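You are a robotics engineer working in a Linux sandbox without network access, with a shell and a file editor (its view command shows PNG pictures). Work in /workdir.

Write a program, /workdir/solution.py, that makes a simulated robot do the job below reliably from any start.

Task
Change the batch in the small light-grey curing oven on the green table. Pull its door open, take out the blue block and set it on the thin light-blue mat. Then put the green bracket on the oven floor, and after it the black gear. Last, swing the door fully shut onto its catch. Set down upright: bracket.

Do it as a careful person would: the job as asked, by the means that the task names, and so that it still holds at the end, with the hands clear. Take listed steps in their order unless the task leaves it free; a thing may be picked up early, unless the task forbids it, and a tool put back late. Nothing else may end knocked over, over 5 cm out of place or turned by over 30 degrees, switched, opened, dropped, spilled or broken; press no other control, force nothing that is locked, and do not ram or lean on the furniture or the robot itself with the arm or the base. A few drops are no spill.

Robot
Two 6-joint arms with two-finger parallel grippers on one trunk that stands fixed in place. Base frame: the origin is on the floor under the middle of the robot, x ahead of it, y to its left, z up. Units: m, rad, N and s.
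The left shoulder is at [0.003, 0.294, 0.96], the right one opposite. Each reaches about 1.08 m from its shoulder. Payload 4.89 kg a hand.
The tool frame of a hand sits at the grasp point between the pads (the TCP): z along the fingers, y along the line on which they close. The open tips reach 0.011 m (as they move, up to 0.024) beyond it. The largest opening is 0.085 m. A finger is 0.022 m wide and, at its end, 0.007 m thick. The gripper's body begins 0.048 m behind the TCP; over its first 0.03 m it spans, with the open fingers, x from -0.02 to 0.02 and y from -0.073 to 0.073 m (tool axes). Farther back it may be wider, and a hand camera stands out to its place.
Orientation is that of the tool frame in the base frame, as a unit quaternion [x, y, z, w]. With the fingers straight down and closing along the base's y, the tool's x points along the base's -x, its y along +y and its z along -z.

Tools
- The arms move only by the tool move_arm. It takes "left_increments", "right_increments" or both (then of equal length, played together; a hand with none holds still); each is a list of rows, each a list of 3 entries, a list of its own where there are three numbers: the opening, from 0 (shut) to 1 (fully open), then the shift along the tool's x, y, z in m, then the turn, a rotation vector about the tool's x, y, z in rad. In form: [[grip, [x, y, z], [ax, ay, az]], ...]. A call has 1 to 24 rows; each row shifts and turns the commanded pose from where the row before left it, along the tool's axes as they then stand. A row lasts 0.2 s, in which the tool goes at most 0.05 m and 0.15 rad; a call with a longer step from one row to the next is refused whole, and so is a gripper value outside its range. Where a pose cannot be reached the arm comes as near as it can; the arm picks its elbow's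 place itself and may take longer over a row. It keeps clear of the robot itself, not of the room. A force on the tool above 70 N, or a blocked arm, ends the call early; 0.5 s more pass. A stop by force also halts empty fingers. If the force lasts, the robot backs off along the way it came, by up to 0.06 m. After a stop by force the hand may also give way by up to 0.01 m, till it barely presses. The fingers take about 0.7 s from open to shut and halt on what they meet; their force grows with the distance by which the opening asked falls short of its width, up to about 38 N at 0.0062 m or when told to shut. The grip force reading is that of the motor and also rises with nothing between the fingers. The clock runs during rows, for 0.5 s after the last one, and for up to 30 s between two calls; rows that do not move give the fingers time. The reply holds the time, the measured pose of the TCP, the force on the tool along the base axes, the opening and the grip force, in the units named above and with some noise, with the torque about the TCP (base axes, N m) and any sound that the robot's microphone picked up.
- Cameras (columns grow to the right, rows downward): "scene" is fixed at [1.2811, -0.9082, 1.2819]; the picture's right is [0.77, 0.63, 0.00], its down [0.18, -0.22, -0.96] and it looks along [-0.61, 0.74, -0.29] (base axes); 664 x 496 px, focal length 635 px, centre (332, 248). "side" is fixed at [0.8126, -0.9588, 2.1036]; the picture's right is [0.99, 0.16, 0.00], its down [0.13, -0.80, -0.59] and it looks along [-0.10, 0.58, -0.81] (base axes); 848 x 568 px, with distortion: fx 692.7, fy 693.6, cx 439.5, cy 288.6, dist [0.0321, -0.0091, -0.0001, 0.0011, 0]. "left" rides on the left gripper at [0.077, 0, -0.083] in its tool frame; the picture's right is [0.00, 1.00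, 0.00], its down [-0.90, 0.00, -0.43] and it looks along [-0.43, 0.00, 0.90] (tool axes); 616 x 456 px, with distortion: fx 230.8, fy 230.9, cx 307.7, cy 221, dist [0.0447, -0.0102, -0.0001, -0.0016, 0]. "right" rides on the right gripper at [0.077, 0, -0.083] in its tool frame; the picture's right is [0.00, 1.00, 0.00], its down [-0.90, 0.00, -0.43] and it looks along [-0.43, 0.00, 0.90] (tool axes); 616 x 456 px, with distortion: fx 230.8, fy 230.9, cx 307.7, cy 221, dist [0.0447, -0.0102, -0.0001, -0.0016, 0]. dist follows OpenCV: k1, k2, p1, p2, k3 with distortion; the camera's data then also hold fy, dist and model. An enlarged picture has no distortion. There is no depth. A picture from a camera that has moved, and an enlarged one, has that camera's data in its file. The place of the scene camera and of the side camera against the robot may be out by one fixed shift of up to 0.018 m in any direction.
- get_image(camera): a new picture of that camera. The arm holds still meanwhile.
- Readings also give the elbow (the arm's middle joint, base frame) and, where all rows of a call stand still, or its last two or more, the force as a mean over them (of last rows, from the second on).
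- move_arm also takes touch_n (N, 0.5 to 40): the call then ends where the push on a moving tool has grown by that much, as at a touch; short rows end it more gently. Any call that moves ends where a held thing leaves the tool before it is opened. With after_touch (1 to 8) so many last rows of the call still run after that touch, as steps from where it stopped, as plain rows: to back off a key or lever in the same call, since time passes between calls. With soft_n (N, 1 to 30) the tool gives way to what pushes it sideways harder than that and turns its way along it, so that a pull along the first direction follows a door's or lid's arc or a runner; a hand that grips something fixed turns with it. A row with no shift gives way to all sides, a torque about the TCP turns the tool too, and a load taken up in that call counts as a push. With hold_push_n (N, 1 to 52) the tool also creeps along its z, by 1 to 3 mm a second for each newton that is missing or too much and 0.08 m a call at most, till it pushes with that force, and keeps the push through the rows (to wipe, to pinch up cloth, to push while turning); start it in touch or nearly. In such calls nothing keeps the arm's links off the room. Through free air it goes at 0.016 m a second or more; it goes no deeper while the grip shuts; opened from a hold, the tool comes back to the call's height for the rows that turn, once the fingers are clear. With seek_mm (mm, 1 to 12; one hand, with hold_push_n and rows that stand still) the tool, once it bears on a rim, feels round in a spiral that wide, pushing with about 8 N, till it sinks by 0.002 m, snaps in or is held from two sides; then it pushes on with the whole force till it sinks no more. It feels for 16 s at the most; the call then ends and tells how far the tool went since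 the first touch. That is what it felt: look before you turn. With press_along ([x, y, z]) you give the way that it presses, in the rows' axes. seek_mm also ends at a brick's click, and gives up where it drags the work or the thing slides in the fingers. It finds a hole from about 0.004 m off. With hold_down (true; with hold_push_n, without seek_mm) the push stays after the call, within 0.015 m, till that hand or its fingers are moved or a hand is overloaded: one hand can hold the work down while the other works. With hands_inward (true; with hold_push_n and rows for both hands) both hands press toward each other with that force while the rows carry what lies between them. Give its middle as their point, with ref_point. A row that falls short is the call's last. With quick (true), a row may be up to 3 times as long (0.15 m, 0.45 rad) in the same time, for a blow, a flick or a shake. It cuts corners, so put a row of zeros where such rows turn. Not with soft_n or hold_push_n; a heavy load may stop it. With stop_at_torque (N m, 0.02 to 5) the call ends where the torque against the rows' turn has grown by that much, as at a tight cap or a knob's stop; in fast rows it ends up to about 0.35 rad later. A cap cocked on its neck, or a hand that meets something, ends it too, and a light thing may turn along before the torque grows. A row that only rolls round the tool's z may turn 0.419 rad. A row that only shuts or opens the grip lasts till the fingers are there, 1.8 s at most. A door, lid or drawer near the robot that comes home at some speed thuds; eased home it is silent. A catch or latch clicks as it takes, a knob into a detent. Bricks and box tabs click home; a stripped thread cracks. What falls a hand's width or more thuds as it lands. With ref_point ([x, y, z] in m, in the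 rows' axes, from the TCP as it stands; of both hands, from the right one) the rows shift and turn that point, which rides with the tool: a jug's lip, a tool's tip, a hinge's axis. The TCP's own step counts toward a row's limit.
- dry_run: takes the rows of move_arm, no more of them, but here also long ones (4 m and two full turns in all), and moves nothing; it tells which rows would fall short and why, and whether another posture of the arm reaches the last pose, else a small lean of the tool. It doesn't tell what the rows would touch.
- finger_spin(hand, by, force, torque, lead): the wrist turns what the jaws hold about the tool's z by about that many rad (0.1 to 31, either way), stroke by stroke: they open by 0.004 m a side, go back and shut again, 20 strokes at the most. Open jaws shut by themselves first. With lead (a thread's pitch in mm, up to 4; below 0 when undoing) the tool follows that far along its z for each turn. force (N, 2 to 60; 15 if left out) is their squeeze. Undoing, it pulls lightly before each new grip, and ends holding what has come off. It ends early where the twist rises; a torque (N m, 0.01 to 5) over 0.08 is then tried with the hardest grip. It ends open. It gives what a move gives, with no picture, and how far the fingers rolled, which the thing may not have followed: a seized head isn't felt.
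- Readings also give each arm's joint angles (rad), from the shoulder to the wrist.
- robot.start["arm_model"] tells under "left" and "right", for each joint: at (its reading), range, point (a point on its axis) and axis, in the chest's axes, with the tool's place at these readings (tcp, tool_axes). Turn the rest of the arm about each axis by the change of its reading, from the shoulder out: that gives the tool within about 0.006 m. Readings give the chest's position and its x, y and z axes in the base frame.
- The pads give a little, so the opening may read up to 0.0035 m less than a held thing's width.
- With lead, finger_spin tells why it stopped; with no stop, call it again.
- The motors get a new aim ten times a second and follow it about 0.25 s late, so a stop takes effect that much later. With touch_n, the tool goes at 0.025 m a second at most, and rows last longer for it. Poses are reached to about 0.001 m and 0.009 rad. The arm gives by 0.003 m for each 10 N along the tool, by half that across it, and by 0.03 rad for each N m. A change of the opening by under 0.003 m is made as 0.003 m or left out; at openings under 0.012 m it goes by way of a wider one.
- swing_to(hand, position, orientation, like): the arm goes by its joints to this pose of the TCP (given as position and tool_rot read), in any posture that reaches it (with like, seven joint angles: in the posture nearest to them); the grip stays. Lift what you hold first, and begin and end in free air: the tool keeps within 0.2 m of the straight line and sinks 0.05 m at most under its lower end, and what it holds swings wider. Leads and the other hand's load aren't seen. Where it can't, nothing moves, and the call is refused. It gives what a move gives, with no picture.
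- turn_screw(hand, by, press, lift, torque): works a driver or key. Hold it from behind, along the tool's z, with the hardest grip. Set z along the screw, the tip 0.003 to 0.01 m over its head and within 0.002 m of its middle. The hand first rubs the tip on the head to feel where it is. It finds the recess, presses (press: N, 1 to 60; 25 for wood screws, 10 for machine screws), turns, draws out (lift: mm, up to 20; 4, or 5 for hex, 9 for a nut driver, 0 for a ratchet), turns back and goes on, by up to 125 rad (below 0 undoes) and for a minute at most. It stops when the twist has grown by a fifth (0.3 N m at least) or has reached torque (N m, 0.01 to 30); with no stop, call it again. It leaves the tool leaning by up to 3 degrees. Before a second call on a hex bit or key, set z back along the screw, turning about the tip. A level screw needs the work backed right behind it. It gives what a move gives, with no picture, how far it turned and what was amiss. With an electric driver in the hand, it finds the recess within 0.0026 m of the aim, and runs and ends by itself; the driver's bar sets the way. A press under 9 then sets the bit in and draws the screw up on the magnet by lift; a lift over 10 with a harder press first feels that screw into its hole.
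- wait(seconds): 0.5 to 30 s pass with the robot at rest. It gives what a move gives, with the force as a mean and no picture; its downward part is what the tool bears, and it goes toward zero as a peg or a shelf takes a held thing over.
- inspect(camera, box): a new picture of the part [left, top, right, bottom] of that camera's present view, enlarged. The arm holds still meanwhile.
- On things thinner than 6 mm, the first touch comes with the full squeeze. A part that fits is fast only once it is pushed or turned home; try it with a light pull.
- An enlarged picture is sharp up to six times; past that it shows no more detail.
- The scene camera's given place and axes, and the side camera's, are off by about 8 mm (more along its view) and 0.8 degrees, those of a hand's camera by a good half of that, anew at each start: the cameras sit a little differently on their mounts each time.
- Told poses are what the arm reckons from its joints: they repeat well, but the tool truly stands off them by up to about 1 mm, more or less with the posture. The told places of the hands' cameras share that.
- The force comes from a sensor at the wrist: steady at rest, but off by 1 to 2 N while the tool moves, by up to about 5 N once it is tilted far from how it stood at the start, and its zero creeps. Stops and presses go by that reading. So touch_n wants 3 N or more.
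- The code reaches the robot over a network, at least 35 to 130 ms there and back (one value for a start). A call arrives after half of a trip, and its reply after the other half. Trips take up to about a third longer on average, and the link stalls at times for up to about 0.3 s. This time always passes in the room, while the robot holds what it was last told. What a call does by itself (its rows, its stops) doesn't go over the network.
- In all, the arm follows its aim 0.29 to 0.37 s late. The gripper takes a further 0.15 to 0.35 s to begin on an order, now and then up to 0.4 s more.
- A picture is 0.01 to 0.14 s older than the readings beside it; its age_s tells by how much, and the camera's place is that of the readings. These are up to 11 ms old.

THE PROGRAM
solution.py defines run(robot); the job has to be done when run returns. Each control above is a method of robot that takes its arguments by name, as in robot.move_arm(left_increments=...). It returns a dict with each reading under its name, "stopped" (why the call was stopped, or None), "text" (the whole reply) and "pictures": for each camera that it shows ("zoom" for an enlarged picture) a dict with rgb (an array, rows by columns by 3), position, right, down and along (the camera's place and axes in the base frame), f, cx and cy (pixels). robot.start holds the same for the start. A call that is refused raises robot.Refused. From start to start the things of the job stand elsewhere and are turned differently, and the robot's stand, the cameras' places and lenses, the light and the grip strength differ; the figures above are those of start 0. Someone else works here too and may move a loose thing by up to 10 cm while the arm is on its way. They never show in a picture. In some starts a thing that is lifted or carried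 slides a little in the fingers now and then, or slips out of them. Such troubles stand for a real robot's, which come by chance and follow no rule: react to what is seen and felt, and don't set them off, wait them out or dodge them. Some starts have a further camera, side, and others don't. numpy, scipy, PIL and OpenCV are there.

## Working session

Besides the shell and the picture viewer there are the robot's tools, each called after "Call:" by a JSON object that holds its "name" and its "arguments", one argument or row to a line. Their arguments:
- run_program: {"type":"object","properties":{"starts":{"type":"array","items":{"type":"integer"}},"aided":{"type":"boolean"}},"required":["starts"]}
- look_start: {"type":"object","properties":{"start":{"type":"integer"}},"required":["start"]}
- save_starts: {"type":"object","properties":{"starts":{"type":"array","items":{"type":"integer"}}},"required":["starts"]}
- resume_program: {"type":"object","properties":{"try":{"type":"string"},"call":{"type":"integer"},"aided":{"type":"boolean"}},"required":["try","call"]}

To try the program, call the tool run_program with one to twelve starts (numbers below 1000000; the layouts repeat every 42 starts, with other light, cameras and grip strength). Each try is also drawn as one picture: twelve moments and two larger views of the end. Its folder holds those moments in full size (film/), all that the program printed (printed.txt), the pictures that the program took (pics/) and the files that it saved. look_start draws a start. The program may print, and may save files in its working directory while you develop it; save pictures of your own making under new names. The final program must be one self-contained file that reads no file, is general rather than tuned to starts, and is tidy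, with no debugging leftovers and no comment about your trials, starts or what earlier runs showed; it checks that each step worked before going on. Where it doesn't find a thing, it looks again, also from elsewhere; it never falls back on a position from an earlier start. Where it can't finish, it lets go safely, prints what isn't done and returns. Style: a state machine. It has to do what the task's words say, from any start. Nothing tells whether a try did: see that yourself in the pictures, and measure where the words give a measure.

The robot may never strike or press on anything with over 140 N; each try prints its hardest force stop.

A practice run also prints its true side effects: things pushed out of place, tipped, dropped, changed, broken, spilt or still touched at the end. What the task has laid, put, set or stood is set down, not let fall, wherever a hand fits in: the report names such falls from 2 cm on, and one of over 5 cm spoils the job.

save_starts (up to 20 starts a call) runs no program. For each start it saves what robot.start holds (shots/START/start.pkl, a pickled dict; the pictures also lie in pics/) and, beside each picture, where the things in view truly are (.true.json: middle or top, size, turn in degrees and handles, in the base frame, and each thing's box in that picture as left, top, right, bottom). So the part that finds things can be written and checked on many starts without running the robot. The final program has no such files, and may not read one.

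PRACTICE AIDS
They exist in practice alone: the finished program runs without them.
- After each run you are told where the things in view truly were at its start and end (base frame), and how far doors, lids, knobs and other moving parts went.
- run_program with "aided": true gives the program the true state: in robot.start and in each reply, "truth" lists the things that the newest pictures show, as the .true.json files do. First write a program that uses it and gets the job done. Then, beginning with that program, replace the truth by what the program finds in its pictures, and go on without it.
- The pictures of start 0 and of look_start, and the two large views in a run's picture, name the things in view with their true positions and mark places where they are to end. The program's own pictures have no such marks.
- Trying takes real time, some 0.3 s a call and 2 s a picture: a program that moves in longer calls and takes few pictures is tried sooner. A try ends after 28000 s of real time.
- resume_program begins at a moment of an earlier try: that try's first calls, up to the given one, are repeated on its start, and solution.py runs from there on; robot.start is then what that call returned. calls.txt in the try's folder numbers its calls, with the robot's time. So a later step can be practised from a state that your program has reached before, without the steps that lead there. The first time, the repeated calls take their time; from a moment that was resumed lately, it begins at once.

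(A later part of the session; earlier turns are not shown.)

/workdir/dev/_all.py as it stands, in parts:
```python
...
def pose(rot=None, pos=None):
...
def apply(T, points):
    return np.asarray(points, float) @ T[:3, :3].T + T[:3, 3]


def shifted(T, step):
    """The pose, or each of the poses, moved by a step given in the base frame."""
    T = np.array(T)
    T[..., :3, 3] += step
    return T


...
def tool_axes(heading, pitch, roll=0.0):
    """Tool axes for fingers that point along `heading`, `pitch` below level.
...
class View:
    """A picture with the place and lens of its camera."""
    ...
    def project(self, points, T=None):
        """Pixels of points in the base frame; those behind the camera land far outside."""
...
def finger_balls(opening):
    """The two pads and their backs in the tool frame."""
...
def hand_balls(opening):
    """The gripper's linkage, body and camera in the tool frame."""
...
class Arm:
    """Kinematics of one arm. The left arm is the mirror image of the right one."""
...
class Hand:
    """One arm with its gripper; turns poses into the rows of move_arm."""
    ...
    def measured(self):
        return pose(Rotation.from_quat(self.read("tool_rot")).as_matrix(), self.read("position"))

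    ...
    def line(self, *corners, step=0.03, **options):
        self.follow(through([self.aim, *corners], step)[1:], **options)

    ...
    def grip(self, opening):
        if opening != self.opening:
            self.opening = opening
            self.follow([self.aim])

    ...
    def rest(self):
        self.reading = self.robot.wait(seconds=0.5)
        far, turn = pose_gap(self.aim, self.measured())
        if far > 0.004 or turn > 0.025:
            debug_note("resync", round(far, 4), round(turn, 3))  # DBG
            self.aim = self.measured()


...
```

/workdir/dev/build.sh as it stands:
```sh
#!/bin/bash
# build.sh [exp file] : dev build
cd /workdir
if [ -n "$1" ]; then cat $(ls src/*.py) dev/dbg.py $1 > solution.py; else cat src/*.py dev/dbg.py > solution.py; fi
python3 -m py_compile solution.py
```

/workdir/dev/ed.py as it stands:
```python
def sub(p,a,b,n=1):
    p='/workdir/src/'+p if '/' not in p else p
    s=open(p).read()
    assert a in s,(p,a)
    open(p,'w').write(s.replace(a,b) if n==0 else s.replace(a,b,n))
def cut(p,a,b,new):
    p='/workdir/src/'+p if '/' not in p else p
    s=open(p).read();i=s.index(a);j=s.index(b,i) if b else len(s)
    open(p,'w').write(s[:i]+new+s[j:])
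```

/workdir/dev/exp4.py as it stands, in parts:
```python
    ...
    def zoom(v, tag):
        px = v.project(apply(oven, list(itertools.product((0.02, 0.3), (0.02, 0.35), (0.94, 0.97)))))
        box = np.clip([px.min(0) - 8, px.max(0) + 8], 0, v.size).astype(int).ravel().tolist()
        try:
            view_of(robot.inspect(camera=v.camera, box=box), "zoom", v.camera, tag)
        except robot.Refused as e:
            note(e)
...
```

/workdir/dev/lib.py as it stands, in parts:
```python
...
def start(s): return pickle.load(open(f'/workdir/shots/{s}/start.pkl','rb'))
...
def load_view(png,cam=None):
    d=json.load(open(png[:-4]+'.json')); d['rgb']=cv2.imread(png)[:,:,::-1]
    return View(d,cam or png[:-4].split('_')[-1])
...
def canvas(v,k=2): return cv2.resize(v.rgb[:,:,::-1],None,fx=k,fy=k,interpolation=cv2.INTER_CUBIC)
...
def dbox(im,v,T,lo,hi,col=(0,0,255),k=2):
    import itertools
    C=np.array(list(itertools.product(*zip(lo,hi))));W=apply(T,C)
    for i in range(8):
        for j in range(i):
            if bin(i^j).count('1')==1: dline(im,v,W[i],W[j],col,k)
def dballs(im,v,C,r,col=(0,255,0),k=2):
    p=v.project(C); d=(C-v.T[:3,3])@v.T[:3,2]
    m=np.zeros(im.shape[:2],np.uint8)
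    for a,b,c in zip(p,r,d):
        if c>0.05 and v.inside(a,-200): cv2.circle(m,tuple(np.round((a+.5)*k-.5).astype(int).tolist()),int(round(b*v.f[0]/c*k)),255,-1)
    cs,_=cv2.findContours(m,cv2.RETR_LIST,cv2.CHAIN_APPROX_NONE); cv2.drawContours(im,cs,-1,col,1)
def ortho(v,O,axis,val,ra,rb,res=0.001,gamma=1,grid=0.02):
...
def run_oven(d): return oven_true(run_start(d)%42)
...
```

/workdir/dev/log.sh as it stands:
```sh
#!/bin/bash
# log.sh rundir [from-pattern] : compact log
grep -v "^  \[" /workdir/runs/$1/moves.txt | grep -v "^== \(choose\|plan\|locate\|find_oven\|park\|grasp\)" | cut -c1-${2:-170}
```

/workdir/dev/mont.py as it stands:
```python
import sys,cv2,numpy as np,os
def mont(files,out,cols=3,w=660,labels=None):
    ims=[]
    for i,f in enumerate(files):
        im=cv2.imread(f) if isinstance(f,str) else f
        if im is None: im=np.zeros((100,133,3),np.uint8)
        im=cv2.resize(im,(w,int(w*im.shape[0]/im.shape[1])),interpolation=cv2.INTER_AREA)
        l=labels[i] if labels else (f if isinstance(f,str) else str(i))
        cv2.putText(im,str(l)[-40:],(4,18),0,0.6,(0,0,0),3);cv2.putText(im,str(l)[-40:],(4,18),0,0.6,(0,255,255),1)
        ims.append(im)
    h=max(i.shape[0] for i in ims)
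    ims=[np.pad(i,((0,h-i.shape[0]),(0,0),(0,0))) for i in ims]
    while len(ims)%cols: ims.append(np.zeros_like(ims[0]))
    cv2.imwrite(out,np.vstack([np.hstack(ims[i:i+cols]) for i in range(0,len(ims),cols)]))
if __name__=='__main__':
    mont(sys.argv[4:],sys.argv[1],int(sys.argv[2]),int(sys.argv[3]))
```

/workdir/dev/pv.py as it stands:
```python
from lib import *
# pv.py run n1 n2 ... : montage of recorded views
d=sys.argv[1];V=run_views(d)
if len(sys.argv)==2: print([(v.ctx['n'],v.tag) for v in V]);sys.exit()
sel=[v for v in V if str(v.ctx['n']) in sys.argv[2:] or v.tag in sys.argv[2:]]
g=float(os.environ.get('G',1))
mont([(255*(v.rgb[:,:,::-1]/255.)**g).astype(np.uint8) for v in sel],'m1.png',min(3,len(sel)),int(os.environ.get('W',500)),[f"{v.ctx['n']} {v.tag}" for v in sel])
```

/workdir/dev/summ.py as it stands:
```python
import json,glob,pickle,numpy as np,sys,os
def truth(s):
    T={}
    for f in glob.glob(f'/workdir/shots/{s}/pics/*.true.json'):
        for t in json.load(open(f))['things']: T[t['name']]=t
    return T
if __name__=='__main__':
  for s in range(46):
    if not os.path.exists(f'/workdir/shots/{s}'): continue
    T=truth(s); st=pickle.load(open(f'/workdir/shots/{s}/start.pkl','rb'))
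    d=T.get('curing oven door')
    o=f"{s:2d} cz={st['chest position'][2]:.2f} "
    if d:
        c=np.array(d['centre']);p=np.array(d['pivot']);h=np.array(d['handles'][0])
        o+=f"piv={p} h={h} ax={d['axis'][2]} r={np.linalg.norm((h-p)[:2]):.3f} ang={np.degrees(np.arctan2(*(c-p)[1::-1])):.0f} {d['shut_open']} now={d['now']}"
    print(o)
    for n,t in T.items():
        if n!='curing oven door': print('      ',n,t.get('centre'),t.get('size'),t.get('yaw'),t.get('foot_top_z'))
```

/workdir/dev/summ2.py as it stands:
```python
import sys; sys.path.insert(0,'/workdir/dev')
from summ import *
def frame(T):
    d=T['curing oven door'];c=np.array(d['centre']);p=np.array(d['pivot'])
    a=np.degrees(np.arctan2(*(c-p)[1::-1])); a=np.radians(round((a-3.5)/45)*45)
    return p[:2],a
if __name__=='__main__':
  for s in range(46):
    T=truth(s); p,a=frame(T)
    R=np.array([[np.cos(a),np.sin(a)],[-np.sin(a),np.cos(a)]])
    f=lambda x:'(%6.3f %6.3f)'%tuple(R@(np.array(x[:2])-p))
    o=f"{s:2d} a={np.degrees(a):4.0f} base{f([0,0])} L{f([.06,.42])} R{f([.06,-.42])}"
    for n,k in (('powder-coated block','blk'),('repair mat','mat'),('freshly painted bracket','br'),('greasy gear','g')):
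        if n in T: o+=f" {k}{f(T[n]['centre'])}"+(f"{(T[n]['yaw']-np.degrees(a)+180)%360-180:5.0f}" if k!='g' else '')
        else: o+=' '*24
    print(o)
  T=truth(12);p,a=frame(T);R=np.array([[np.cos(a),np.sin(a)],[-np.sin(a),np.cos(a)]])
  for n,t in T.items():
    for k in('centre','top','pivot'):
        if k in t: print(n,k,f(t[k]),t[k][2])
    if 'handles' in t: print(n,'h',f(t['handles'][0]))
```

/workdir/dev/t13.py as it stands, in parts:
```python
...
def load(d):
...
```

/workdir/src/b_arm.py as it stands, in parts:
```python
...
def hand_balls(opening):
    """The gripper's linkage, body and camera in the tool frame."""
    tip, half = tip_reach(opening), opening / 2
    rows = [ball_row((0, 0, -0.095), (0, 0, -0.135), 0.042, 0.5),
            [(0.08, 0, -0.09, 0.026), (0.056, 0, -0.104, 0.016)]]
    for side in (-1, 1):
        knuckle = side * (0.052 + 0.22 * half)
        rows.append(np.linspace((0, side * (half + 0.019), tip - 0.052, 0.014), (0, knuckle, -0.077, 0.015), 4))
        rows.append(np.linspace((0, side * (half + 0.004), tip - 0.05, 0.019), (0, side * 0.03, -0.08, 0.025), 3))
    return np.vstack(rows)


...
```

Call:
{"name": "resume_program", "arguments": {
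  "try": "020_start230",
  "call": 57
}}

```text
start 230: the program ran to its end; ended at 98 s after 6 calls; force stops 0; side effects: none; picture: runs/022_start230/film.png
truly, at the start (base frame, m): curing oven door middle [0.644, 0.034, 1.049], turned to 0.0 degrees (shut 0.0, open 105.0); powder-coated block middle [0.871, 0.123, 0.952], turned -110.0 degrees; repair mat middle [0.565, -0.155, 0.901], turned 135.0 degrees; freshly painted bracket middle [0.696, -0.359, 0.93], turned -6.0 degrees; floor of the curing oven top [0.757, 0.134, 0.94], turned -45.0 degrees; greasy gear middle [0.879, -0.233, 0.92], turned -39.0 degrees; strap buckle middle [0.506, -0.193, 0.909], turned 143.0 degrees; curing oven dial middle [0.785, -0.106, 1.03], turned to -0.0 degrees (shut 0.0, open 270.0)
truly, at the end (base frame, m): curing oven door middle [0.411, 0.045, 1.049], turned to 102.5 degrees (shut 0.0, open 105.0); powder-coated block middle [0.871, 0.123, 0.952], turned -110.0 degrees; repair mat middle [0.565, -0.155, 0.901], turned 135.0 degrees; freshly painted bracket middle [0.696, -0.359, 0.93], turned -6.0 degrees; floor of the curing oven top [0.757, 0.134, 0.94], turned -45.0 degrees; greasy gear middle [0.879, -0.233, 0.92], turned -39.0 degrees; curing oven dial middle [0.785, -0.106, 1.03], turned to -0.0 degrees (shut 0.0, open 270.0); strap buckle middle [0.506, -0.193, 0.909], turned 143.0 degrees; assembly table left top drawer middle [0.665, -0.155, 0.786], slid to 0.0 (shut 0.0, open 0.383)
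truly, parts that move: curing oven door turns from 0 (shut) to 105 (open) degrees: 0 at the start, 0 to 102.5 on the way, 102.5 at the end; curing oven dial turns from 0 (shut) to 270 (open) degrees: -0 at the start, -0 to -0 on the way, -0 at the end; assembly table left top drawer slides from 0 (shut) to 383 (open) mm: 0 at the start, 0 to 0 on the way, 0 at the end; glue gun switch turns from 0 (shut) to 50 (open) degrees: -0 at the start, -0 to -0 on the way, -0 at the end; assembly table left second drawer slides from 0 (shut) to 383 (open) mm: 0 at the start, 0 to 0 on the way, 0 at the end
[[0.5949, -0.0207, 1.1638], [-0.193, 0.857, 0.105, 0.466]]
```

```bash
cd /workdir; ls runs/022_start230/pics | tail -12; cat > dev/t32.py <<'E'
from lib import *
T=pose(Rotation.from_quat([-0.193, 0.857, 0.105, 0.466]).as_matrix(),[0.5949, -0.0207, 1.1638])
ims=[]
for f in sorted(glob.glob('/workdir/runs/022_start230/pics/*zoom*.png')):
    v=load_view(f,'z');im=canvas(v,1);a=im.copy()
    B=np.vstack([hand_balls(0),finger_balls(0),Arm.FLANGE])
    dballs(im,v,apply(T,B[:,:3]),B[:,3],k=1)
    p=v.project(apply(T,[(-0.054,0.014,-0.082)]))[0];cv2.circle(im,p.astype(int).tolist(),5,(0,0,255),2)
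    ims+=[a,im]
mont(ims,'m1.png',2,700,['']*4)
E
cd dev; python3 t32.py
```

```text
076_scene.json
076_scene.png
077_zoom.json
077_zoom.png
078_side.json
078_side.png
079_zoom.json
079_zoom.png
```

View /workdir/dev/m1.png

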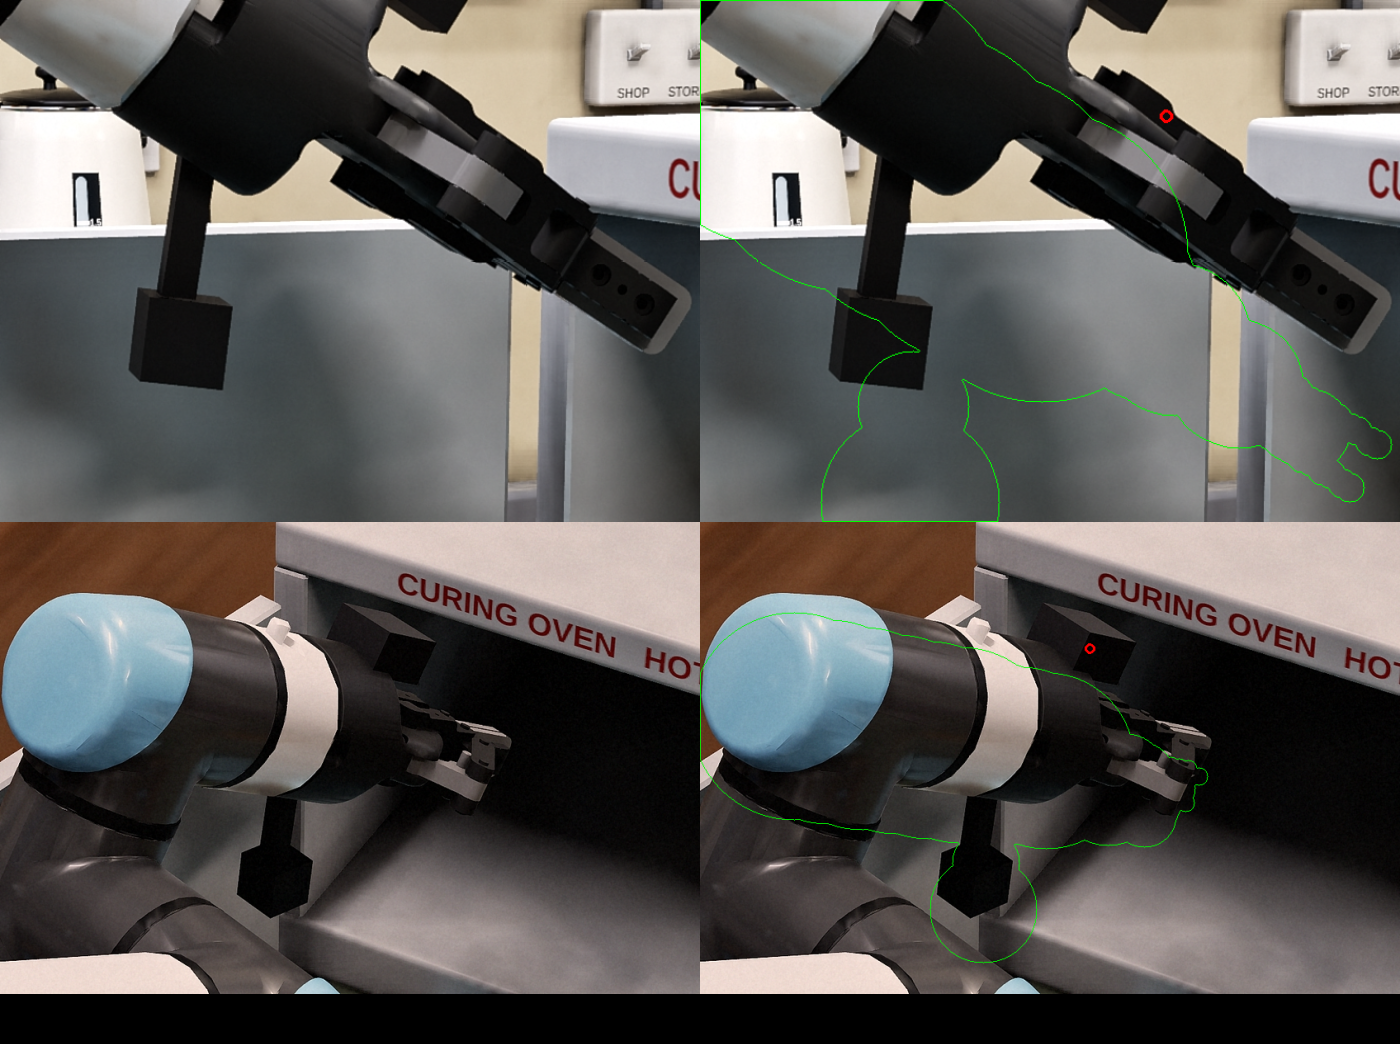

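```bash
cd /workdir; cat > dev/exp7.py <<'E'


def run(robot):
    import pickle
    hand = Hand(robot, "right")
    hand.grip(0.0)
    eye = np.array(robot.start["pictures"]["scene"]["position"])
    at = np.array([0.45, -0.35, eye[2] - 0.09])
    to = math.atan2(*(eye - at)[1::-1])
    out = []
    for k, turn in enumerate((0, np.pi / 2, np.pi)):
        T = pose(tool_axes(to + turn + np.pi / 2 - np.pi, np.pi / 2), at)
        hand.line(T)
        hand.rest()
        T = hand.measured()
        v = View(robot.get_image(camera="scene")["pictures"]["scene"], "scene")
        p = v.project(apply(T, (0, 0, -0.1)))
        box = [int(p[0] - 110), int(p[1] - 90), int(p[0] + 110), int(p[1] + 90)]
        out.append((T, robot.inspect(camera="scene", box=box)["pictures"]["zoom"]))
    pickle.dump(out, open("hand.pkl", "wb"))
E
dev/build.sh dev/exp7.py; head -3 runs/020_start230/calls.txt
```

```text
1 5.4 s move_arm
2 7.3 s move_arm
3 8.4 s wait
```

Call:
{"name": "resume_program", "arguments": {
  "try": "020_start230",
  "call": 1
}}

```text
start 230: the program crashed; ended at 8 s after 1 calls; force stops 0; side effects: none; picture: runs/023_start230/film.png
truly, at the start (base frame, m): curing oven door middle [0.644, 0.034, 1.049], turned to 0.0 degrees (shut 0.0, open 105.0); powder-coated block middle [0.871, 0.123, 0.952], turned -110.0 degrees; repair mat middle [0.565, -0.155, 0.901], turned 135.0 degrees; freshly painted bracket middle [0.696, -0.359, 0.93], turned -6.0 degrees; floor of the curing oven top [0.757, 0.134, 0.94], turned -45.0 degrees; greasy gear middle [0.879, -0.233, 0.92], turned -39.0 degrees; strap buckle middle [0.506, -0.193, 0.909], turned 143.0 degrees; curing oven dial middle [0.785, -0.106, 1.03], turned to -0.0 degrees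 (shut 0.0, open 270.0)
truly, at the end (base frame, m): curing oven door middle [0.644, 0.034, 1.049], turned to 0.0 degrees (shut 0.0, open 105.0); powder-coated block middle [0.871, 0.123, 0.952], turned -110.0 degrees; repair mat middle [0.565, -0.155, 0.901], turned 135.0 degrees; freshly painted bracket middle [0.696, -0.359, 0.93], turned -6.0 degrees; floor of the curing oven top [0.757, 0.134, 0.94], turned -45.0 degrees; greasy gear middle [0.879, -0.233, 0.92], turned -39.0 degrees; strap buckle middle [0.506, -0.193, 0.909], turned 143.0 degrees; curing oven dial middle [0.785, -0.106, 1.03], turned to -0.0 degrees (shut 0.0, open 270.0)
truly, parts that move: curing oven door turns from 0 (shut) to 105 (open) degrees: 0 at the start, 0 to 0 on the way, 0 at the end; curing oven dial turns from 0 (shut) to 270 (open) degrees: -0 at the start, -0 to -0 on the way, -0 at the end
Traceback (most recent call last):
  File "solution.py", line 2118, in run
    eye = np.array(robot.start["pictures"]["scene"]["position"])
                   ~~~~~~~~~~~~~~~~~~~~~~~^^^^^^^^^
KeyError: 'scene'
```

```bash
cd /workdir; sed -i 's/robot.start\["pictures"\]\["scene"\]\["position"\]/robot.get_image(camera="scene")["pictures"]["scene"]["position"]/' dev/exp7.py; dev/build.sh dev/exp7.py
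```

```text
(no output)
```

Call:
{"name": "resume_program", "arguments": {
  "try": "020_start230",
  "call": 1
}}

```text
start 230: the program crashed; ended at 11 s after 6 calls; force stops 0; side effects: none; picture: runs/024_start230/film.png
truly, at the start (base frame, m): curing oven door middle [0.644, 0.034, 1.049], turned to 0.0 degrees (shut 0.0, open 105.0); powder-coated block middle [0.871, 0.123, 0.952], turned -110.0 degrees; repair mat middle [0.565, -0.155, 0.901], turned 135.0 degrees; freshly painted bracket middle [0.696, -0.359, 0.93], turned -6.0 degrees; floor of the curing oven top [0.757, 0.134, 0.94], turned -45.0 degrees; greasy gear middle [0.879, -0.233, 0.92], turned -39.0 degrees; strap buckle middle [0.506, -0.193, 0.909], turned 143.0 degrees; curing oven dial middle [0.785, -0.106, 1.03], turned to -0.0 degrees (shut 0.0, open 270.0)
truly, at the end (base frame, m): curing oven door middle [0.644, 0.034, 1.049], turned to 0.0 degrees (shut 0.0, open 105.0); powder-coated block middle [0.871, 0.123, 0.952], turned -110.0 degrees; repair mat middle [0.565, -0.155, 0.901], turned 135.0 degrees; freshly painted bracket middle [0.696, -0.359, 0.93], turned -6.0 degrees; floor of the curing oven top [0.757, 0.134, 0.94], turned -45.0 degrees; greasy gear middle [0.879, -0.233, 0.92], turned -39.0 degrees; strap buckle middle [0.506, -0.193, 0.909], turned 143.0 degrees; curing oven dial middle [0.785, -0.106, 1.03], turned to -0.0 degrees (shut 0.0, open 270.0)
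truly, parts that move: curing oven door turns from 0 (shut) to 105 (open) degrees: 0 at the start, 0 to 0 on the way, 0 at the end; curing oven dial turns from 0 (shut) to 270 (open) degrees: -0 at the start, -0 to -0 on the way, -0 at the end
Traceback (most recent call last):
  File "solution.py", line 2130, in run
    out.append((T, robot.inspect(camera="scene", box=box)["pictures"]["zoom"]))
                   ~~~~~~~~~~~~~^^^^^^^^^^^^^^^^^^^^^^^^^
Refused: -39 is not a number from 0 to 496
```

```bash
cd /workdir; cat runs/020_start230/pics/000_scene.json | head -c 700; echo; cat > dev/exp7.py <<'E'


def run(robot):
    import pickle
    hand = Hand(robot, "right")
    hand.grip(0.0)
    eye = np.array(robot.get_image(camera="scene")["pictures"]["scene"]["position"])
    at = np.array([0.5, -0.3, 1.06])
    to = math.atan2(*(eye - at)[1::-1])
    out = []
    hand.line(shifted(hand.aim, (0.05, -0.15, 0)))
    for k, turn in enumerate((0, np.pi / 2, np.pi)):
        T = pose(tool_axes(to + turn - np.pi / 2, np.pi / 2), at)
        hand.line(T)
        hand.rest()
        T = hand.measured()
        v = View(robot.get_image(camera="scene")["pictures"]["scene"], "scene")
        p = v.project(apply(T, (0, 0, -0.1)))
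        box = np.clip([int(p[0] - 110), int(p[1] - 90), int(p[0] + 110), int(p[1] + 90)], 0, [*v.size, *v.size]).tolist()
        out.append((T, robot.inspect(camera="scene", box=box)["pictures"]["zoom"]))
    pickle.dump(out, open("hand.pkl", "wb"))
E
dev/build.sh dev/exp7.py
```

```text
{"position": [0.7368, -0.9519, 1.2843], "right": [0.9746, 0.2238, 0.0], "down": [0.0602, -0.2623, -0.9631], "along": [-0.2156, 0.9387, -0.2691], "f": 663.2, "cx": 332.0, "cy": 248.0, "age_s": 0.106}
```

Call:
{"name": "resume_program", "arguments": {
  "try": "020_start230",
  "call": 1
}}

```text
start 230: the program crashed; ended at 21 s after 12 calls; force stops 0; side effects: none; picture: runs/025_start230/film.png
truly, at the start (base frame, m): curing oven door middle [0.644, 0.034, 1.049], turned to 0.0 degrees (shut 0.0, open 105.0); powder-coated block middle [0.871, 0.123, 0.952], turned -110.0 degrees; repair mat middle [0.565, -0.155, 0.901], turned 135.0 degrees; freshly painted bracket middle [0.696, -0.359, 0.93], turned -6.0 degrees; floor of the curing oven top [0.757, 0.134, 0.94], turned -45.0 degrees; greasy gear middle [0.879, -0.233, 0.92], turned -39.0 degrees; strap buckle middle [0.506, -0.193, 0.909], turned 143.0 degrees; curing oven dial middle [0.785, -0.106, 1.03], turned to -0.0 degrees (shut 0.0, open 270.0)
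truly, at the end (base frame, m): curing oven door middle [0.644, 0.034, 1.049], turned to 0.0 degrees (shut 0.0, open 105.0); powder-coated block middle [0.871, 0.123, 0.952], turned -110.0 degrees; repair mat middle [0.565, -0.155, 0.901], turned 135.0 degrees; freshly painted bracket middle [0.696, -0.359, 0.93], turned -6.0 degrees; floor of the curing oven top [0.757, 0.134, 0.94], turned -45.0 degrees; greasy gear middle [0.879, -0.233, 0.92], turned -39.0 degrees; strap buckle middle [0.506, -0.193, 0.909], turned 143.0 degrees; curing oven dial middle [0.785, -0.106, 1.03], turned to -0.0 degrees (shut 0.0, open 270.0); assembly table left top drawer middle [0.665, -0.155, 0.786], slid to 0.0 (shut 0.0, open 0.383); assembly table left second drawer middle [0.665, -0.155, 0.686], slid to 0.0 (shut 0.0, open 0.383)
truly, parts that move: curing oven door turns from 0 (shut) to 105 (open) degrees: 0 at the start, 0 to 0 on the way, 0 at the end; curing oven dial turns from 0 (shut) to 270 (open) degrees: -0 at the start, -0 to -0 on the way, -0 at the end; assembly table left top drawer slides from 0 (shut) to 383 (open) mm: 0 at the start, 0 to 0 on the way, 0 at the end; assembly table left second drawer slides from 0 (shut) to 383 (open) mm: 0 at the start, 0 to 0 on the way, 0 at the end
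Traceback (most recent call last):
  File "solution.py", line 2125, in run
    hand.line(T)
    ~~~~~~~~~^^^
  File "solution.py", line 595, in line
    self.follow(through([self.aim, *corners], step)[1:], **options)
    ~~~~~~~~~~~^^^^^^^^^^^^^^^^^^^^^^^^^^^^^^^^^^^^^^^^^^^^^^^^^^^^
  File "solution.py", line 592, in follow
    raise Trouble(why)
<run_path>.Trouble: right hand out of reach, approached as far as the arm can
```

```bash
cd /workdir; ls runs/025_start230/pics | tail -8; cat > dev/t32.py <<'E'
from lib import *
eye=np.array([0.7368, -0.9519, 1.2843]);at = np.array([0.5, -0.3, 1.06]);to = math.atan2(*(eye - at)[1::-1])
ims=[]
for k,f in enumerate(sorted(glob.glob('/workdir/runs/025_start230/pics/*zoom*.png'))):
    T=pose(tool_axes(to + k*np.pi/2 - np.pi / 2, np.pi / 2), at)
    v=load_view(f,'z')
    # plane through the tool axis, facing the camera
    e=apply(np.linalg.inv(T),eye);print(e)
    axis=1 if abs(e[1])>abs(e[0]) else 0
    im=ortho(v,T,axis,0.0,(-0.11,0.11),(-0.24,0.04),res=0.0003,gamma=0.5,grid=0.02)
    ims.append(im[::-1][::-1])
mont(ims,'m1.png',2,733,['']*4)
E
cd dev; python3 t32.py
```

```text
008_scene.json
008_scene.png
009_zoom.json
009_zoom.png
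012_scene.json
012_scene.png
013_zoom.json
013_zoom.png
[-5.55111512e-17 -6.93576131e-01 -2.24300000e-01]
[ 0.69357613  0.         -0.2243    ]
```

View /workdir/dev/m1.png

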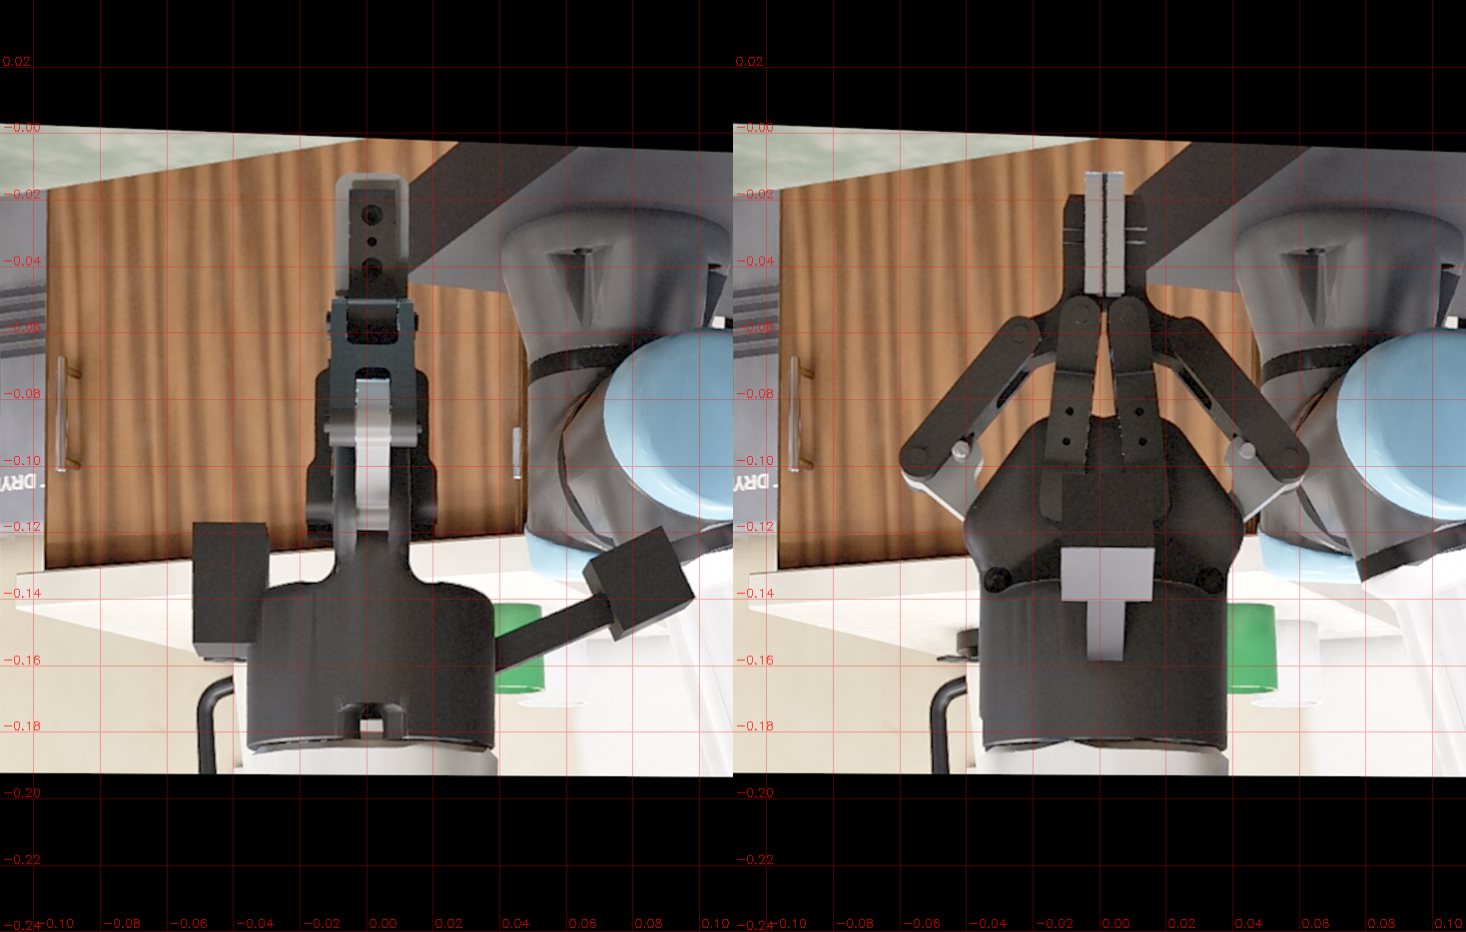

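```bash
cd /workdir; cat > dev/t32.py <<'E'
from lib import *
T=pose(Rotation.from_quat([-0.193, 0.857, 0.105, 0.466]).as_matrix(),[0.5949, -0.0207, 1.1638])
f=sorted(glob.glob('/workdir/runs/022_start230/pics/*zoom*.png'))[1]
v=load_view(f,'z');v.rgb=(255*(v.rgb/255.)**0.5).astype(np.uint8)
ims=[]
for w in (0.015,0.02):
    im=canvas(v,2)
    T2=shifted(T,v.T[:3,:2]@(0.0005,-0.0185))
    dbox(im,v,T2,(-0.054,-w,-0.119),(-0.031,w,-0.081))
    dbox(im,v,T2,(-0.011,-0.006,-0.013),(0.011,0.006,0.0243),(0,255,0))
    dbox(im,v,T2@pose(Rotation.from_rotvec((0,-0.444,0)).as_matrix(),(0.081,0,-0.099)),(-0.0125,-0.0135,-0.0125),(0.0125,0.0135,0.0125),(0,255,0))
    ims.append(im[50:900,400:1200])
mont(ims,'m1.png',2,700,['']*4)
E
cd dev; python3 t32.py
```

```text
(no output)
```

View /workdir/dev/m1.png

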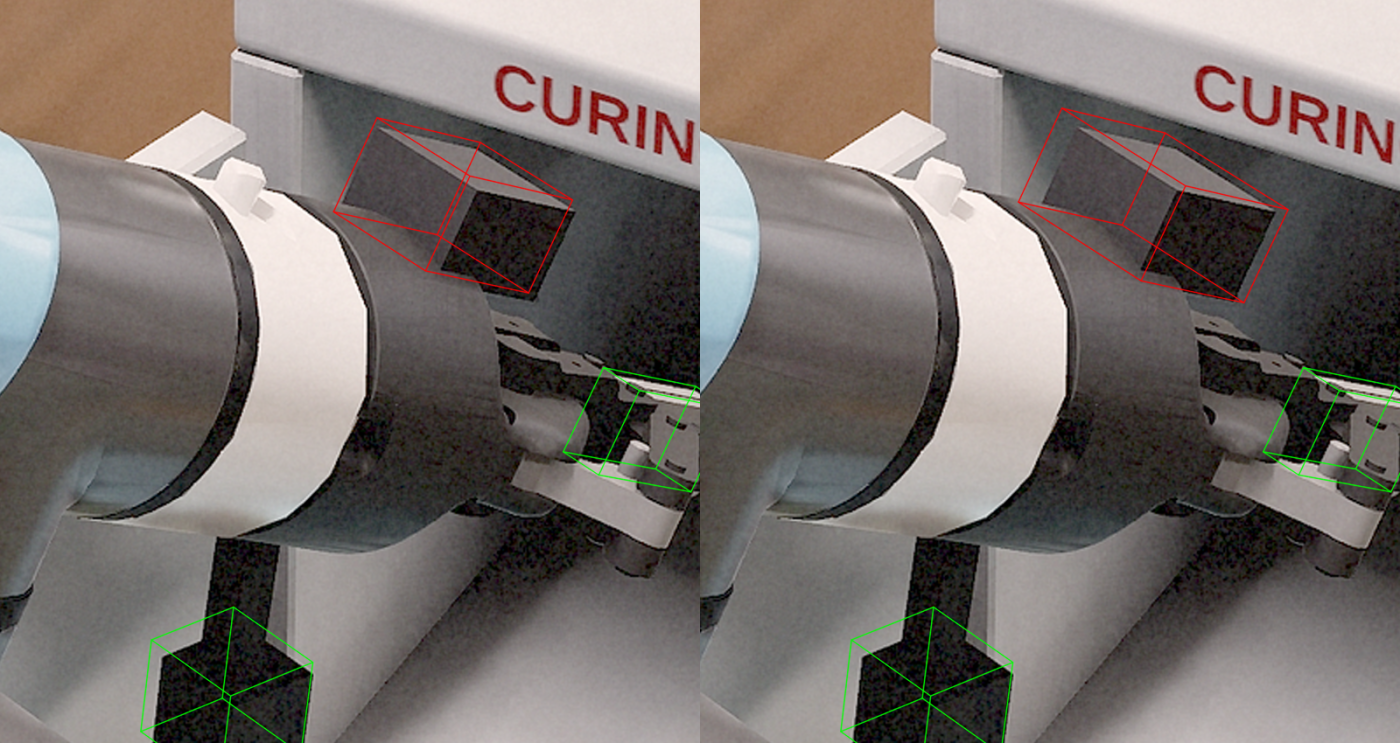

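```bash
cd /workdir; python3 - <<'E'
import sys; sys.path.insert(0,'dev')
from ed import *
sub('b_arm.py','''    """The gripper's linkage, body and camera in the tool frame."""''','''    """The gripper's linkage and body, its camera and the box opposite the camera, in the tool frame."""''')
sub('b_arm.py','''            [(0.08, 0, -0.09, 0.026), (0.056, 0, -0.104, 0.016)]]''','''            [(0.08, 0, -0.09, 0.026), (0.056, 0, -0.104, 0.016), (-0.041, 0, -0.1, 0.014)],
            [(-0.05, y, z, 0.006) for y in (-0.01, 0.0, 0.01) for z in (-0.085, -0.115)]]''')
E
dev/log.sh 020_start227 | head -50; cd dev; python3 pv.py 020_start227
```

```text
first 228
== survey  [2] cpu=4
survey 5 379
found bracket (0.410,-0.170,0.900,98) q=0.95 
found bracket (0.410,-0.170,0.900,98) q=0.97 
found gear (0.575,-0.184,0.900,45) q=0.90 
found gear (0.576,-0.185,0.900,45) q=0.89 
== open_door  [29] cpu=8
== leave_handle  [39] cpu=9
== check_door  [41] cpu=9
door seen 103.5 believed 103.0 true None
found block (0.250,0.200,0.940,62) q=0.73 
shove drag 0.016 (0.220,0.100,0.940,62)
== shove block [54] cpu=10
still there block 0.0007 0.7005222519783192
still there block 0.0022 0.6645481966787753
still there block 0.0521 0.17490659849995788
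found block (0.246,0.200,0.940,69) q=0.73 
shove drag 0.017 (0.190,0.100,0.940,69)
== shove block [70] cpu=11
still there block 0.0021 0.7478046388612354
still there block 0.0082 0.670814657484417
still there block 0.057 0.172243068584532
found block (0.249,0.200,0.940,66) q=0.76 
shove drag 0.016 (0.220,0.100,0.940,66)
== shove block [86] cpu=12
still there block 0.0016 0.7159278738239292
still there block 0.007 0.6783660970068162
still there block 0.0416 0.19972669870888704
found block (0.247,0.200,0.940,68) q=0.75 
shove drag 0.017 (0.220,0.100,0.940,68)
== shove block [102] cpu=13
still there block 0.0018 0.7291987098122956
still there block 0.006 0.6627863717301723
still there block 0.0517 0.22825390360623143
found block (0.250,0.201,0.940,-116) q=0.76 
shove drag 0.017 (0.220,0.070,0.940,-116)
== shove block [118] cpu=16
still there block 0.0011 0.8430699893238915
still there block 0.0036 0.6543241115609537
still there block 0.0671 0.24969975273754855
found block (0.250,0.199,0.940,63) q=0.76 
shove drag 0.017 (0.220,0.100,0.940,63)
== shove block [135] cpu=17
still there block 0.0022 0.8306446199511238
still there block 0.0202 0.7254758812200475
found block (0.250,0.199,0.940,62) q=0.77 
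shove drag 0.017 (0.220,0.100,0.940,62)
== shove block [148] cpu=18
still there block 0.0021 0.8556458931535676
[(5, 'survey'), (8, 'survey'), (11, 'survey'), (14, 'survey'), (17, 'survey'), (20, 'close'), (23, 'close'), (26, 'close'), (29, 'close'), (45, 'door'), (48, 'door'), (51, 'inside'), (54, 'inside'), (57, 'check'), (60, 'check'), (63, 'check'), (67, 'inside'), (70, 'inside'), (73, 'check'), (76, 'check'), (79, 'check'), (83, 'inside'), (86, 'inside'), (89, 'check'), (92, 'check'), (95, 'check'), (99, 'inside'), (102, 'inside'), (105, 'check'), (108, 'check'), (111, 'check'), (115, 'inside'), (118, 'inside'), (122, 'check'), (125, 'check'), (128, 'check'), (132, 'inside'), (135, 'inside'), (138, 'check'), (141, 'check'), (145, 'inside'), (148, 'inside'), (151, 'check'), (154, 'check'), (157, 'check'), (161, 'inside'), (164, 'inside'), (167, 'check'), (170, 'check'), (174, 'inside'), (177, 'inside'), (180, 'check'), (183, 'check'), (186, 'check'), (190, 'inside'), (193, 'inside'), (196, 'check'), (199, 'check'), (203, 'inside'), (206, 'inside'), (209, 'check'), (212, 'check'), (215, 'check'), (219, 'inside'), (222, 'inside'), (225, 'check'), (228, 'check'), (231, 'check'), (235, 'inside'), (238, 'inside'), (241, 'check'), (244, 'check'), (247, 'check'), (251, 'inside'), (254, 'inside'), (257, 'check'), (260, 'check'), (263, 'check'), (267, 'inside'), (270, 'inside'), (273, 'check'), (276, 'check'), (280, 'inside'), (283, 'inside'), (286, 'check'), (289, 'check'), (293, 'inside'), (296, 'inside'), (299, 'check'), (302, 'check'), (306, 'inside'), (309, 'inside'), (312, 'check'), (315, 'check'), (319, 'inside'), (322, 'inside'), (325, 'check'), (328, 'check'), (332, 'inside'), (335, 'inside'), (338, 'check'), (341, 'check'), (344, 'check'), (348, 'inside'), (351, 'inside'),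 (354, 'check'), (357, 'check'), (361, 'inside'), (364, 'inside'), (367, 'check'), (370, 'check'), (374, 'inside'), (377, 'inside'), (380, 'check'), (383, 'check'), (387, 'inside'), (390, 'inside'), (393, 'check'), (396, 'check'), (399, 'check'), (403, 'inside'), (406, 'inside'), (409, 'check'), (412, 'check'), (416, 'inside'), (419, 'inside'), (422, 'check'), (425, 'check'), (429, 'inside'), (432, 'inside'), (435, 'check'), (438, 'check'), (441, 'check'), (445, 'inside'), (448, 'inside'), (451, 'check'), (454, 'check'), (458, 'inside'), (461, 'inside'), (464, 'check'), (467, 'check'), (470, 'check'), (474, 'inside'), (477, 'inside'), (480, 'check'), (483, 'check'), (486, 'check'), (490, 'inside'), (493, 'inside'), (496, 'check'), (499, 'check'), (503, 'inside'), (506, 'inside'), (509, 'check'), (512, 'check'), (516, 'inside'), (519, 'inside'), (522, 'check'), (525, 'check'), (529, 'inside'), (532, 'inside'), (535, 'check'), (538, 'check'), (541, 'check'), (545, 'inside'), (548, 'inside'), (551, 'check'), (554, 'check'), (558, 'inside'), (561, 'inside'), (564, 'check'), (567, 'check'), (571, 'inside'), (574, 'inside'), (577, 'check'), (580, 'check'), (584, 'inside'), (587, 'inside'), (590, 'check'), (593, 'check'), (596, 'check'), (600, 'inside'), (603, 'inside'), (606, 'check'), (609, 'check'), (612, 'check'), (616, 'inside'), (619, 'inside'), (622, 'check'), (625, 'check'), (628, 'check'), (632, 'inside'), (635, 'inside'), (638, 'check'), (641, 'check'), (644, 'check'), (648, 'inside'), (651, 'inside'), (654, 'check'), (657, 'check'), (661, 'inside'), (664, 'inside'), (667, 'check'), (670, 'check'), (674, 'inside'), (677, 'inside'), (680, 'check'), (683, 'check'), (686, 'check'), (690, 'inside'), (693, 'inside'), (696, 'check'), (699, 'check'), (703, 'inside'), (706, 'inside'),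 (709, 'check'), (712, 'check'), (716, 'inside'), (719, 'inside'), (722, 'check'), (725, 'check'), (729, 'inside'), (732, 'inside'), (735, 'check'), (738, 'check'), (742, 'inside'), (745, 'inside'), (748, 'check'), (751, 'check'), (755, 'inside'), (758, 'inside'), (761, 'check'), (764, 'check'), (768, 'inside'), (771, 'inside'), (774, 'check'), (777, 'check'), (780, 'check'), (784, 'inside'), (787, 'inside'), (790, 'check'), (793, 'check'), (797, 'inside'), (800, 'inside'), (803, 'check'), (806, 'check'), (809, 'check'), (813, 'inside'), (816, 'inside'), (820, 'check'), (823, 'check'), (826, 'check'), (830, 'inside'), (833, 'inside'), (836, 'check'), (839, 'check'), (842, 'check'), (846, 'inside'), (849, 'inside'), (853, 'check'), (856, 'check'), (859, 'check'), (863, 'inside'), (866, 'inside'), (869, 'check'), (872, 'check'), (876, 'inside'), (879, 'inside'), (883, 'check'), (886, 'check'), (889, 'check'), (893, 'inside'), (896, 'inside'), (899, 'check'), (902, 'check'), (905, 'check'), (909, 'inside'), (912, 'inside'), (916, 'check'), (919, 'check'), (922, 'check'), (926, 'inside'), (929, 'inside'), (932, 'check'), (935, 'check'), (938, 'check'), (942, 'inside'), (945, 'inside'), (948, 'check'), (951, 'check'), (954, 'check'), (958, 'inside'), (961, 'inside'), (964, 'check'), (967, 'check'), (970, 'check'), (974, 'inside'), (977, 'inside'), (980, 'check'), (983, 'check'), (987, 'inside'), (990, 'inside'), (993, 'check'), (996, 'check'), (1000, 'inside'), (1003, 'inside'), (1006, 'check'), (1009, 'check'), (1013, 'inside'), (1016, 'inside'), (1019, 'check'), (1022, 'check'), (1025, 'check'), (1029, 'inside'), (1032, 'inside'), (1035, 'check'), (1038, 'check'), (1042, 'inside'), (1045, 'inside'), (1048, 'check'), (1051, 'check'), (1054, 'check'), (1058, 'inside'), (1061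, 'inside'), (1064, 'check'), (1067, 'check'), (1070, 'check'), (1074, 'inside'), (1077, 'inside'), (1080, 'check'), (1083, 'check'), (1087, 'inside'), (1090, 'inside'), (1093, 'check'), (1096, 'check'), (1099, 'check'), (1103, 'inside'), (1106, 'inside'), (1109, 'check'), (1112, 'check'), (1116, 'inside'), (1119, 'inside'), (1122, 'check'), (1125, 'check'), (1128, 'check'), (1132, 'inside'), (1135, 'inside'), (1138, 'check'), (1141, 'check'), (1144, 'check'), (1148, 'inside'), (1151, 'inside'), (1154, 'check'), (1157, 'check'), (1160, 'check'), (1164, 'inside'), (1167, 'inside'), (1170, 'check'), (1173, 'check'), (1176, 'check'), (1180, 'inside'), (1183, 'inside'), (1186, 'check'), (1189, 'check'), (1192, 'check'), (1196, 'inside'), (1199, 'inside')]
```

```bash
cd /workdir; sed -n 48,64p runs/020_start227/calls.txt | tr '\n' ';'; cat > dev/exp7.py <<'E'


def run(robot):
    import pickle
    side = "right"
    O = pickle.load(open("/workdir/dev/o227.pkl", "rb")) if False else None
    out = []
    at = np.array(_AT)
    for k in range(3):
        out.append(robot.get_image(camera=side)["pictures"][side])
    v = View(out[0], side)
    p = v.project(at)
    for half in (150, 100, 50):
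        box = np.clip([int(p[0] - half), int(p[1] - 0.74 * half), int(p[0] + half), int(p[1] + 0.74 * half)], 0, [*v.size, *v.size]).tolist()
        r = robot.inspect(camera=side, box=box)
        print(box, r["text"][:300], {k: v for k, v in r["pictures"]["zoom"].items() if k != "rgb"}, r["pictures"]["zoom"]["rgb"].shape)
        out.append(r["pictures"]["zoom"])
    pickle.dump(out, open("zoom.pkl", "wb"))
E
cd dev; python3 - <<'E'
from lib import *
O=run_oven('020_start227');p=apply(O,(0.254,0.199,0.955)).round(4).tolist()
open('exp7.py','a').write(f'\n_AT={p}\n')
E
./build.sh dev/exp7.py
```

```text
48 82.8 s move_arm;49 83.9 s wait;50 84.0 s get_image;51 85.6 s move_arm;52 86.7 s wait;53 86.8 s get_image;54 89.0 s move_arm;55 90.1 s wait;56 90.1 s get_image;57 97.2 s move_arm;58 98.3 s wait;59 98.3 s get_image;60 102.3 s move_arm;61 103.3 s wait;62 103.4 s get_image;63 106.5 s move_arm;64 108.0 s move_arm;
```

Call:
{"name": "resume_program", "arguments": {
  "try": "020_start227",
  "call": 52
}}

```text
start 227: the program ran to its end; ended at 87 s after 6 calls; force stops 0; side effects: none; picture: runs/026_start227/film.png
truly, at the start (base frame, m): curing oven door middle [0.68, -0.002, 1.049], turned to 0.0 degrees (shut 0.0, open 105.0); powder-coated block middle [0.887, 0.059, 0.952], turned 16.0 degrees; repair mat middle [0.552, -0.142, 0.901], turned 135.0 degrees; freshly painted bracket middle [0.737, -0.314, 0.93], turned 53.0 degrees; floor of the curing oven top [0.792, 0.099, 0.94], turned -45.0 degrees; greasy gear middle [0.844, -0.44, 0.92], turned -138.0 degrees; strap buckle middle [0.493, -0.18, 0.909], turned 143.0 degrees
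truly, at the end (base frame, m): curing oven door middle [0.445, 0.01, 1.049], turned to 103.0 degrees (shut 0.0, open 105.0); powder-coated block middle [0.887, 0.059, 0.952], turned 16.0 degrees; repair mat middle [0.552, -0.142, 0.901], turned 135.0 degrees; freshly painted bracket middle [0.737, -0.314, 0.93], turned 53.0 degrees; floor of the curing oven top [0.792, 0.099, 0.94], turned -45.0 degrees; greasy gear middle [0.844, -0.44, 0.92], turned -138.0 degrees; curing oven dial middle [0.82, -0.142, 1.03], turned to -0.0 degrees (shut 0.0, open 270.0); strap buckle middle [0.493, -0.18, 0.909], turned 143.0 degrees; assembly table left top drawer middle [0.7, -0.191, 0.786], slid to 0.0 (shut 0.0, open 0.383); assembly table left second drawer middle [0.7, -0.191, 0.686], slid to 0.0 (shut 0.0, open 0.383); wooden box corner middle [0.916, -0.323, 0.935], turned -45.0 degrees; glue gun trigger middle [1.111, -0.204, 0.995], slid to -0.0 (shut 0.0, open 0.003); glue gun middle [1.11, -0.205, 0.977], turned -45.0 degrees
truly, parts that move: curing oven door turns from 0 (shut) to 105 (open) degrees: 0 at the start, 0 to 103 on the way, 103 at the end; curing oven dial turns from 0 (shut) to 270 (open) degrees: -0 at the start, -0 to -0 on the way, -0 at the end; glue gun switch turns from 0 (shut) to 50 (open) degrees: -0 at the start, -0 to -0 on the way, -0 at the end; glue gun trigger slides from 0 (shut) to 3 (open) mm: -0 at the start, -0 to -0 on the way, -0 at the end; glue stick slides from 0 (shut) to 45 (open) mm: 0 at the start, 0 to 0 on the way, 0 at the end; assembly table left top drawer slides from 0 (shut) to 383 (open) mm: 0 at the start, 0 to 0 on the way, 0 at the end; assembly table left second drawer slides from 0 (shut) to 383 (open) mm: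 0 at the start, 0 to 0 on the way, 0 at the end
[239, 22, 539, 244] 2.10 times; it has an f, cx and cy of its own {'position': array([ 0.6665, -0.1138,  1.0994]), 'right': array([ 0.8552, -0.5182, -0.0024]), 'down': array([-0.3943, -0.6478, -0.6518]), 'along': array([ 0.3363,  0.5585, -0.7584]), 'f': 485.0, 'cx': 143.4, 'cy': 406.7, 'age_s': 0.041} (456, 616, 3)
[289, 59, 489, 207] 3.13 times; it has an f, cx and cy of its own {'position': array([ 0.6665, -0.1138,  1.0994]), 'right': array([ 0.8552, -0.5182, -0.0024]), 'down': array([-0.3943, -0.6478, -0.6518]), 'along': array([ 0.3362,  0.5585, -0.7584]), 'f': 723.3, 'cx': 58.5, 'cy': 498.1, 'age_s': 0.031} (456, 616, 3)
[339, 96, 439, 170] 6.23 times; it has an f, cx and cy of its own {'position': array([ 0.6665, -0.1138,  1.0994]), 'right': array([ 0.8552, -0.5182, -0.0024]), 'down': array([-0.3943, -0.6478, -0.6518]), 'along': array([ 0.3363,  0.5584, -0.7584]), 'f': 1438.5, 'cx': -193.0, 'cy': 768.9, 'age_s': 0.02} (456, 616, 3)
```

```bash
cd /workdir/dev; cat > t33.py <<'E'
from lib import *
d=sys.argv[1]
P=pickle.load(open(f'/workdir/runs/{d}/zoom.pkl','rb'))
O=run_oven('020_start227')
V=[View(p,'right') for p in P]
ims=[];lab=[]
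def orth(v):
    res=0.0005
    a=np.arange(0.12,0.32,res);b=np.arange(0.3,0.1,-res);A,B=np.meshgrid(a,b)
    Pp=np.insert(np.stack([A,B],-1),2,0.965,axis=-1);p=v.project(apply(O,Pp)).astype(np.float32)
    sig=1.2*v.f[0]/230
    im=cv2.GaussianBlur(v.rgb.astype(np.float32),(0,0),sig)
    return cv2.remap(im,p[...,0],p[...,1],cv2.INTER_LINEAR)
for v in [V[0],*V[3:]]:
    o=orth(v);c=o[180:220,240:290].reshape(-1,3);g=o[180:220,60:120].reshape(-1,3)
    print(round(v.f[0]),c.mean(0).round(1),c.std(0).round(2),g.mean(0).round(1),g.std(0).round(2))
    ims.append(np.clip(o[:,:,::-1]*float(os.environ.get('K',8)),0,255).astype(np.uint8));lab.append(str(round(v.f[0])))
o=np.mean([orth(v) for v in V[:3]],0);ims.append(np.clip(o[:,:,::-1]*float(os.environ.get('K',8)),0,255).astype(np.uint8));lab.append('mean3')
ims.append((255*(V[0].rgb[:,:,::-1]/255.)**0.5).astype(np.uint8));lab.append('raw')
mont(ims,'m1.png',3,450,lab)
E
python3 t33.py 026_start227
```

```text
231 [1.8 2.2 5.7] [0.67 0.7  2.22] [ 8.6  9.9 11.3] [1.26 1.4  1.47]
485 [ 4.   7.3 20.1] [1.31 3.01 7.93] [29.3 31.6 34.4] [2.36 2.52 2.51]
723 [ 3.4  6.3 18.5] [0.96 2.07 5.55] [25.2 27.1 29.7] [1.64 1.82 1.96]
1438 [ 4.   7.4 20.9] [1.14 2.47 5.92] [0. 0. 0.] [0. 0. 0.]
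```

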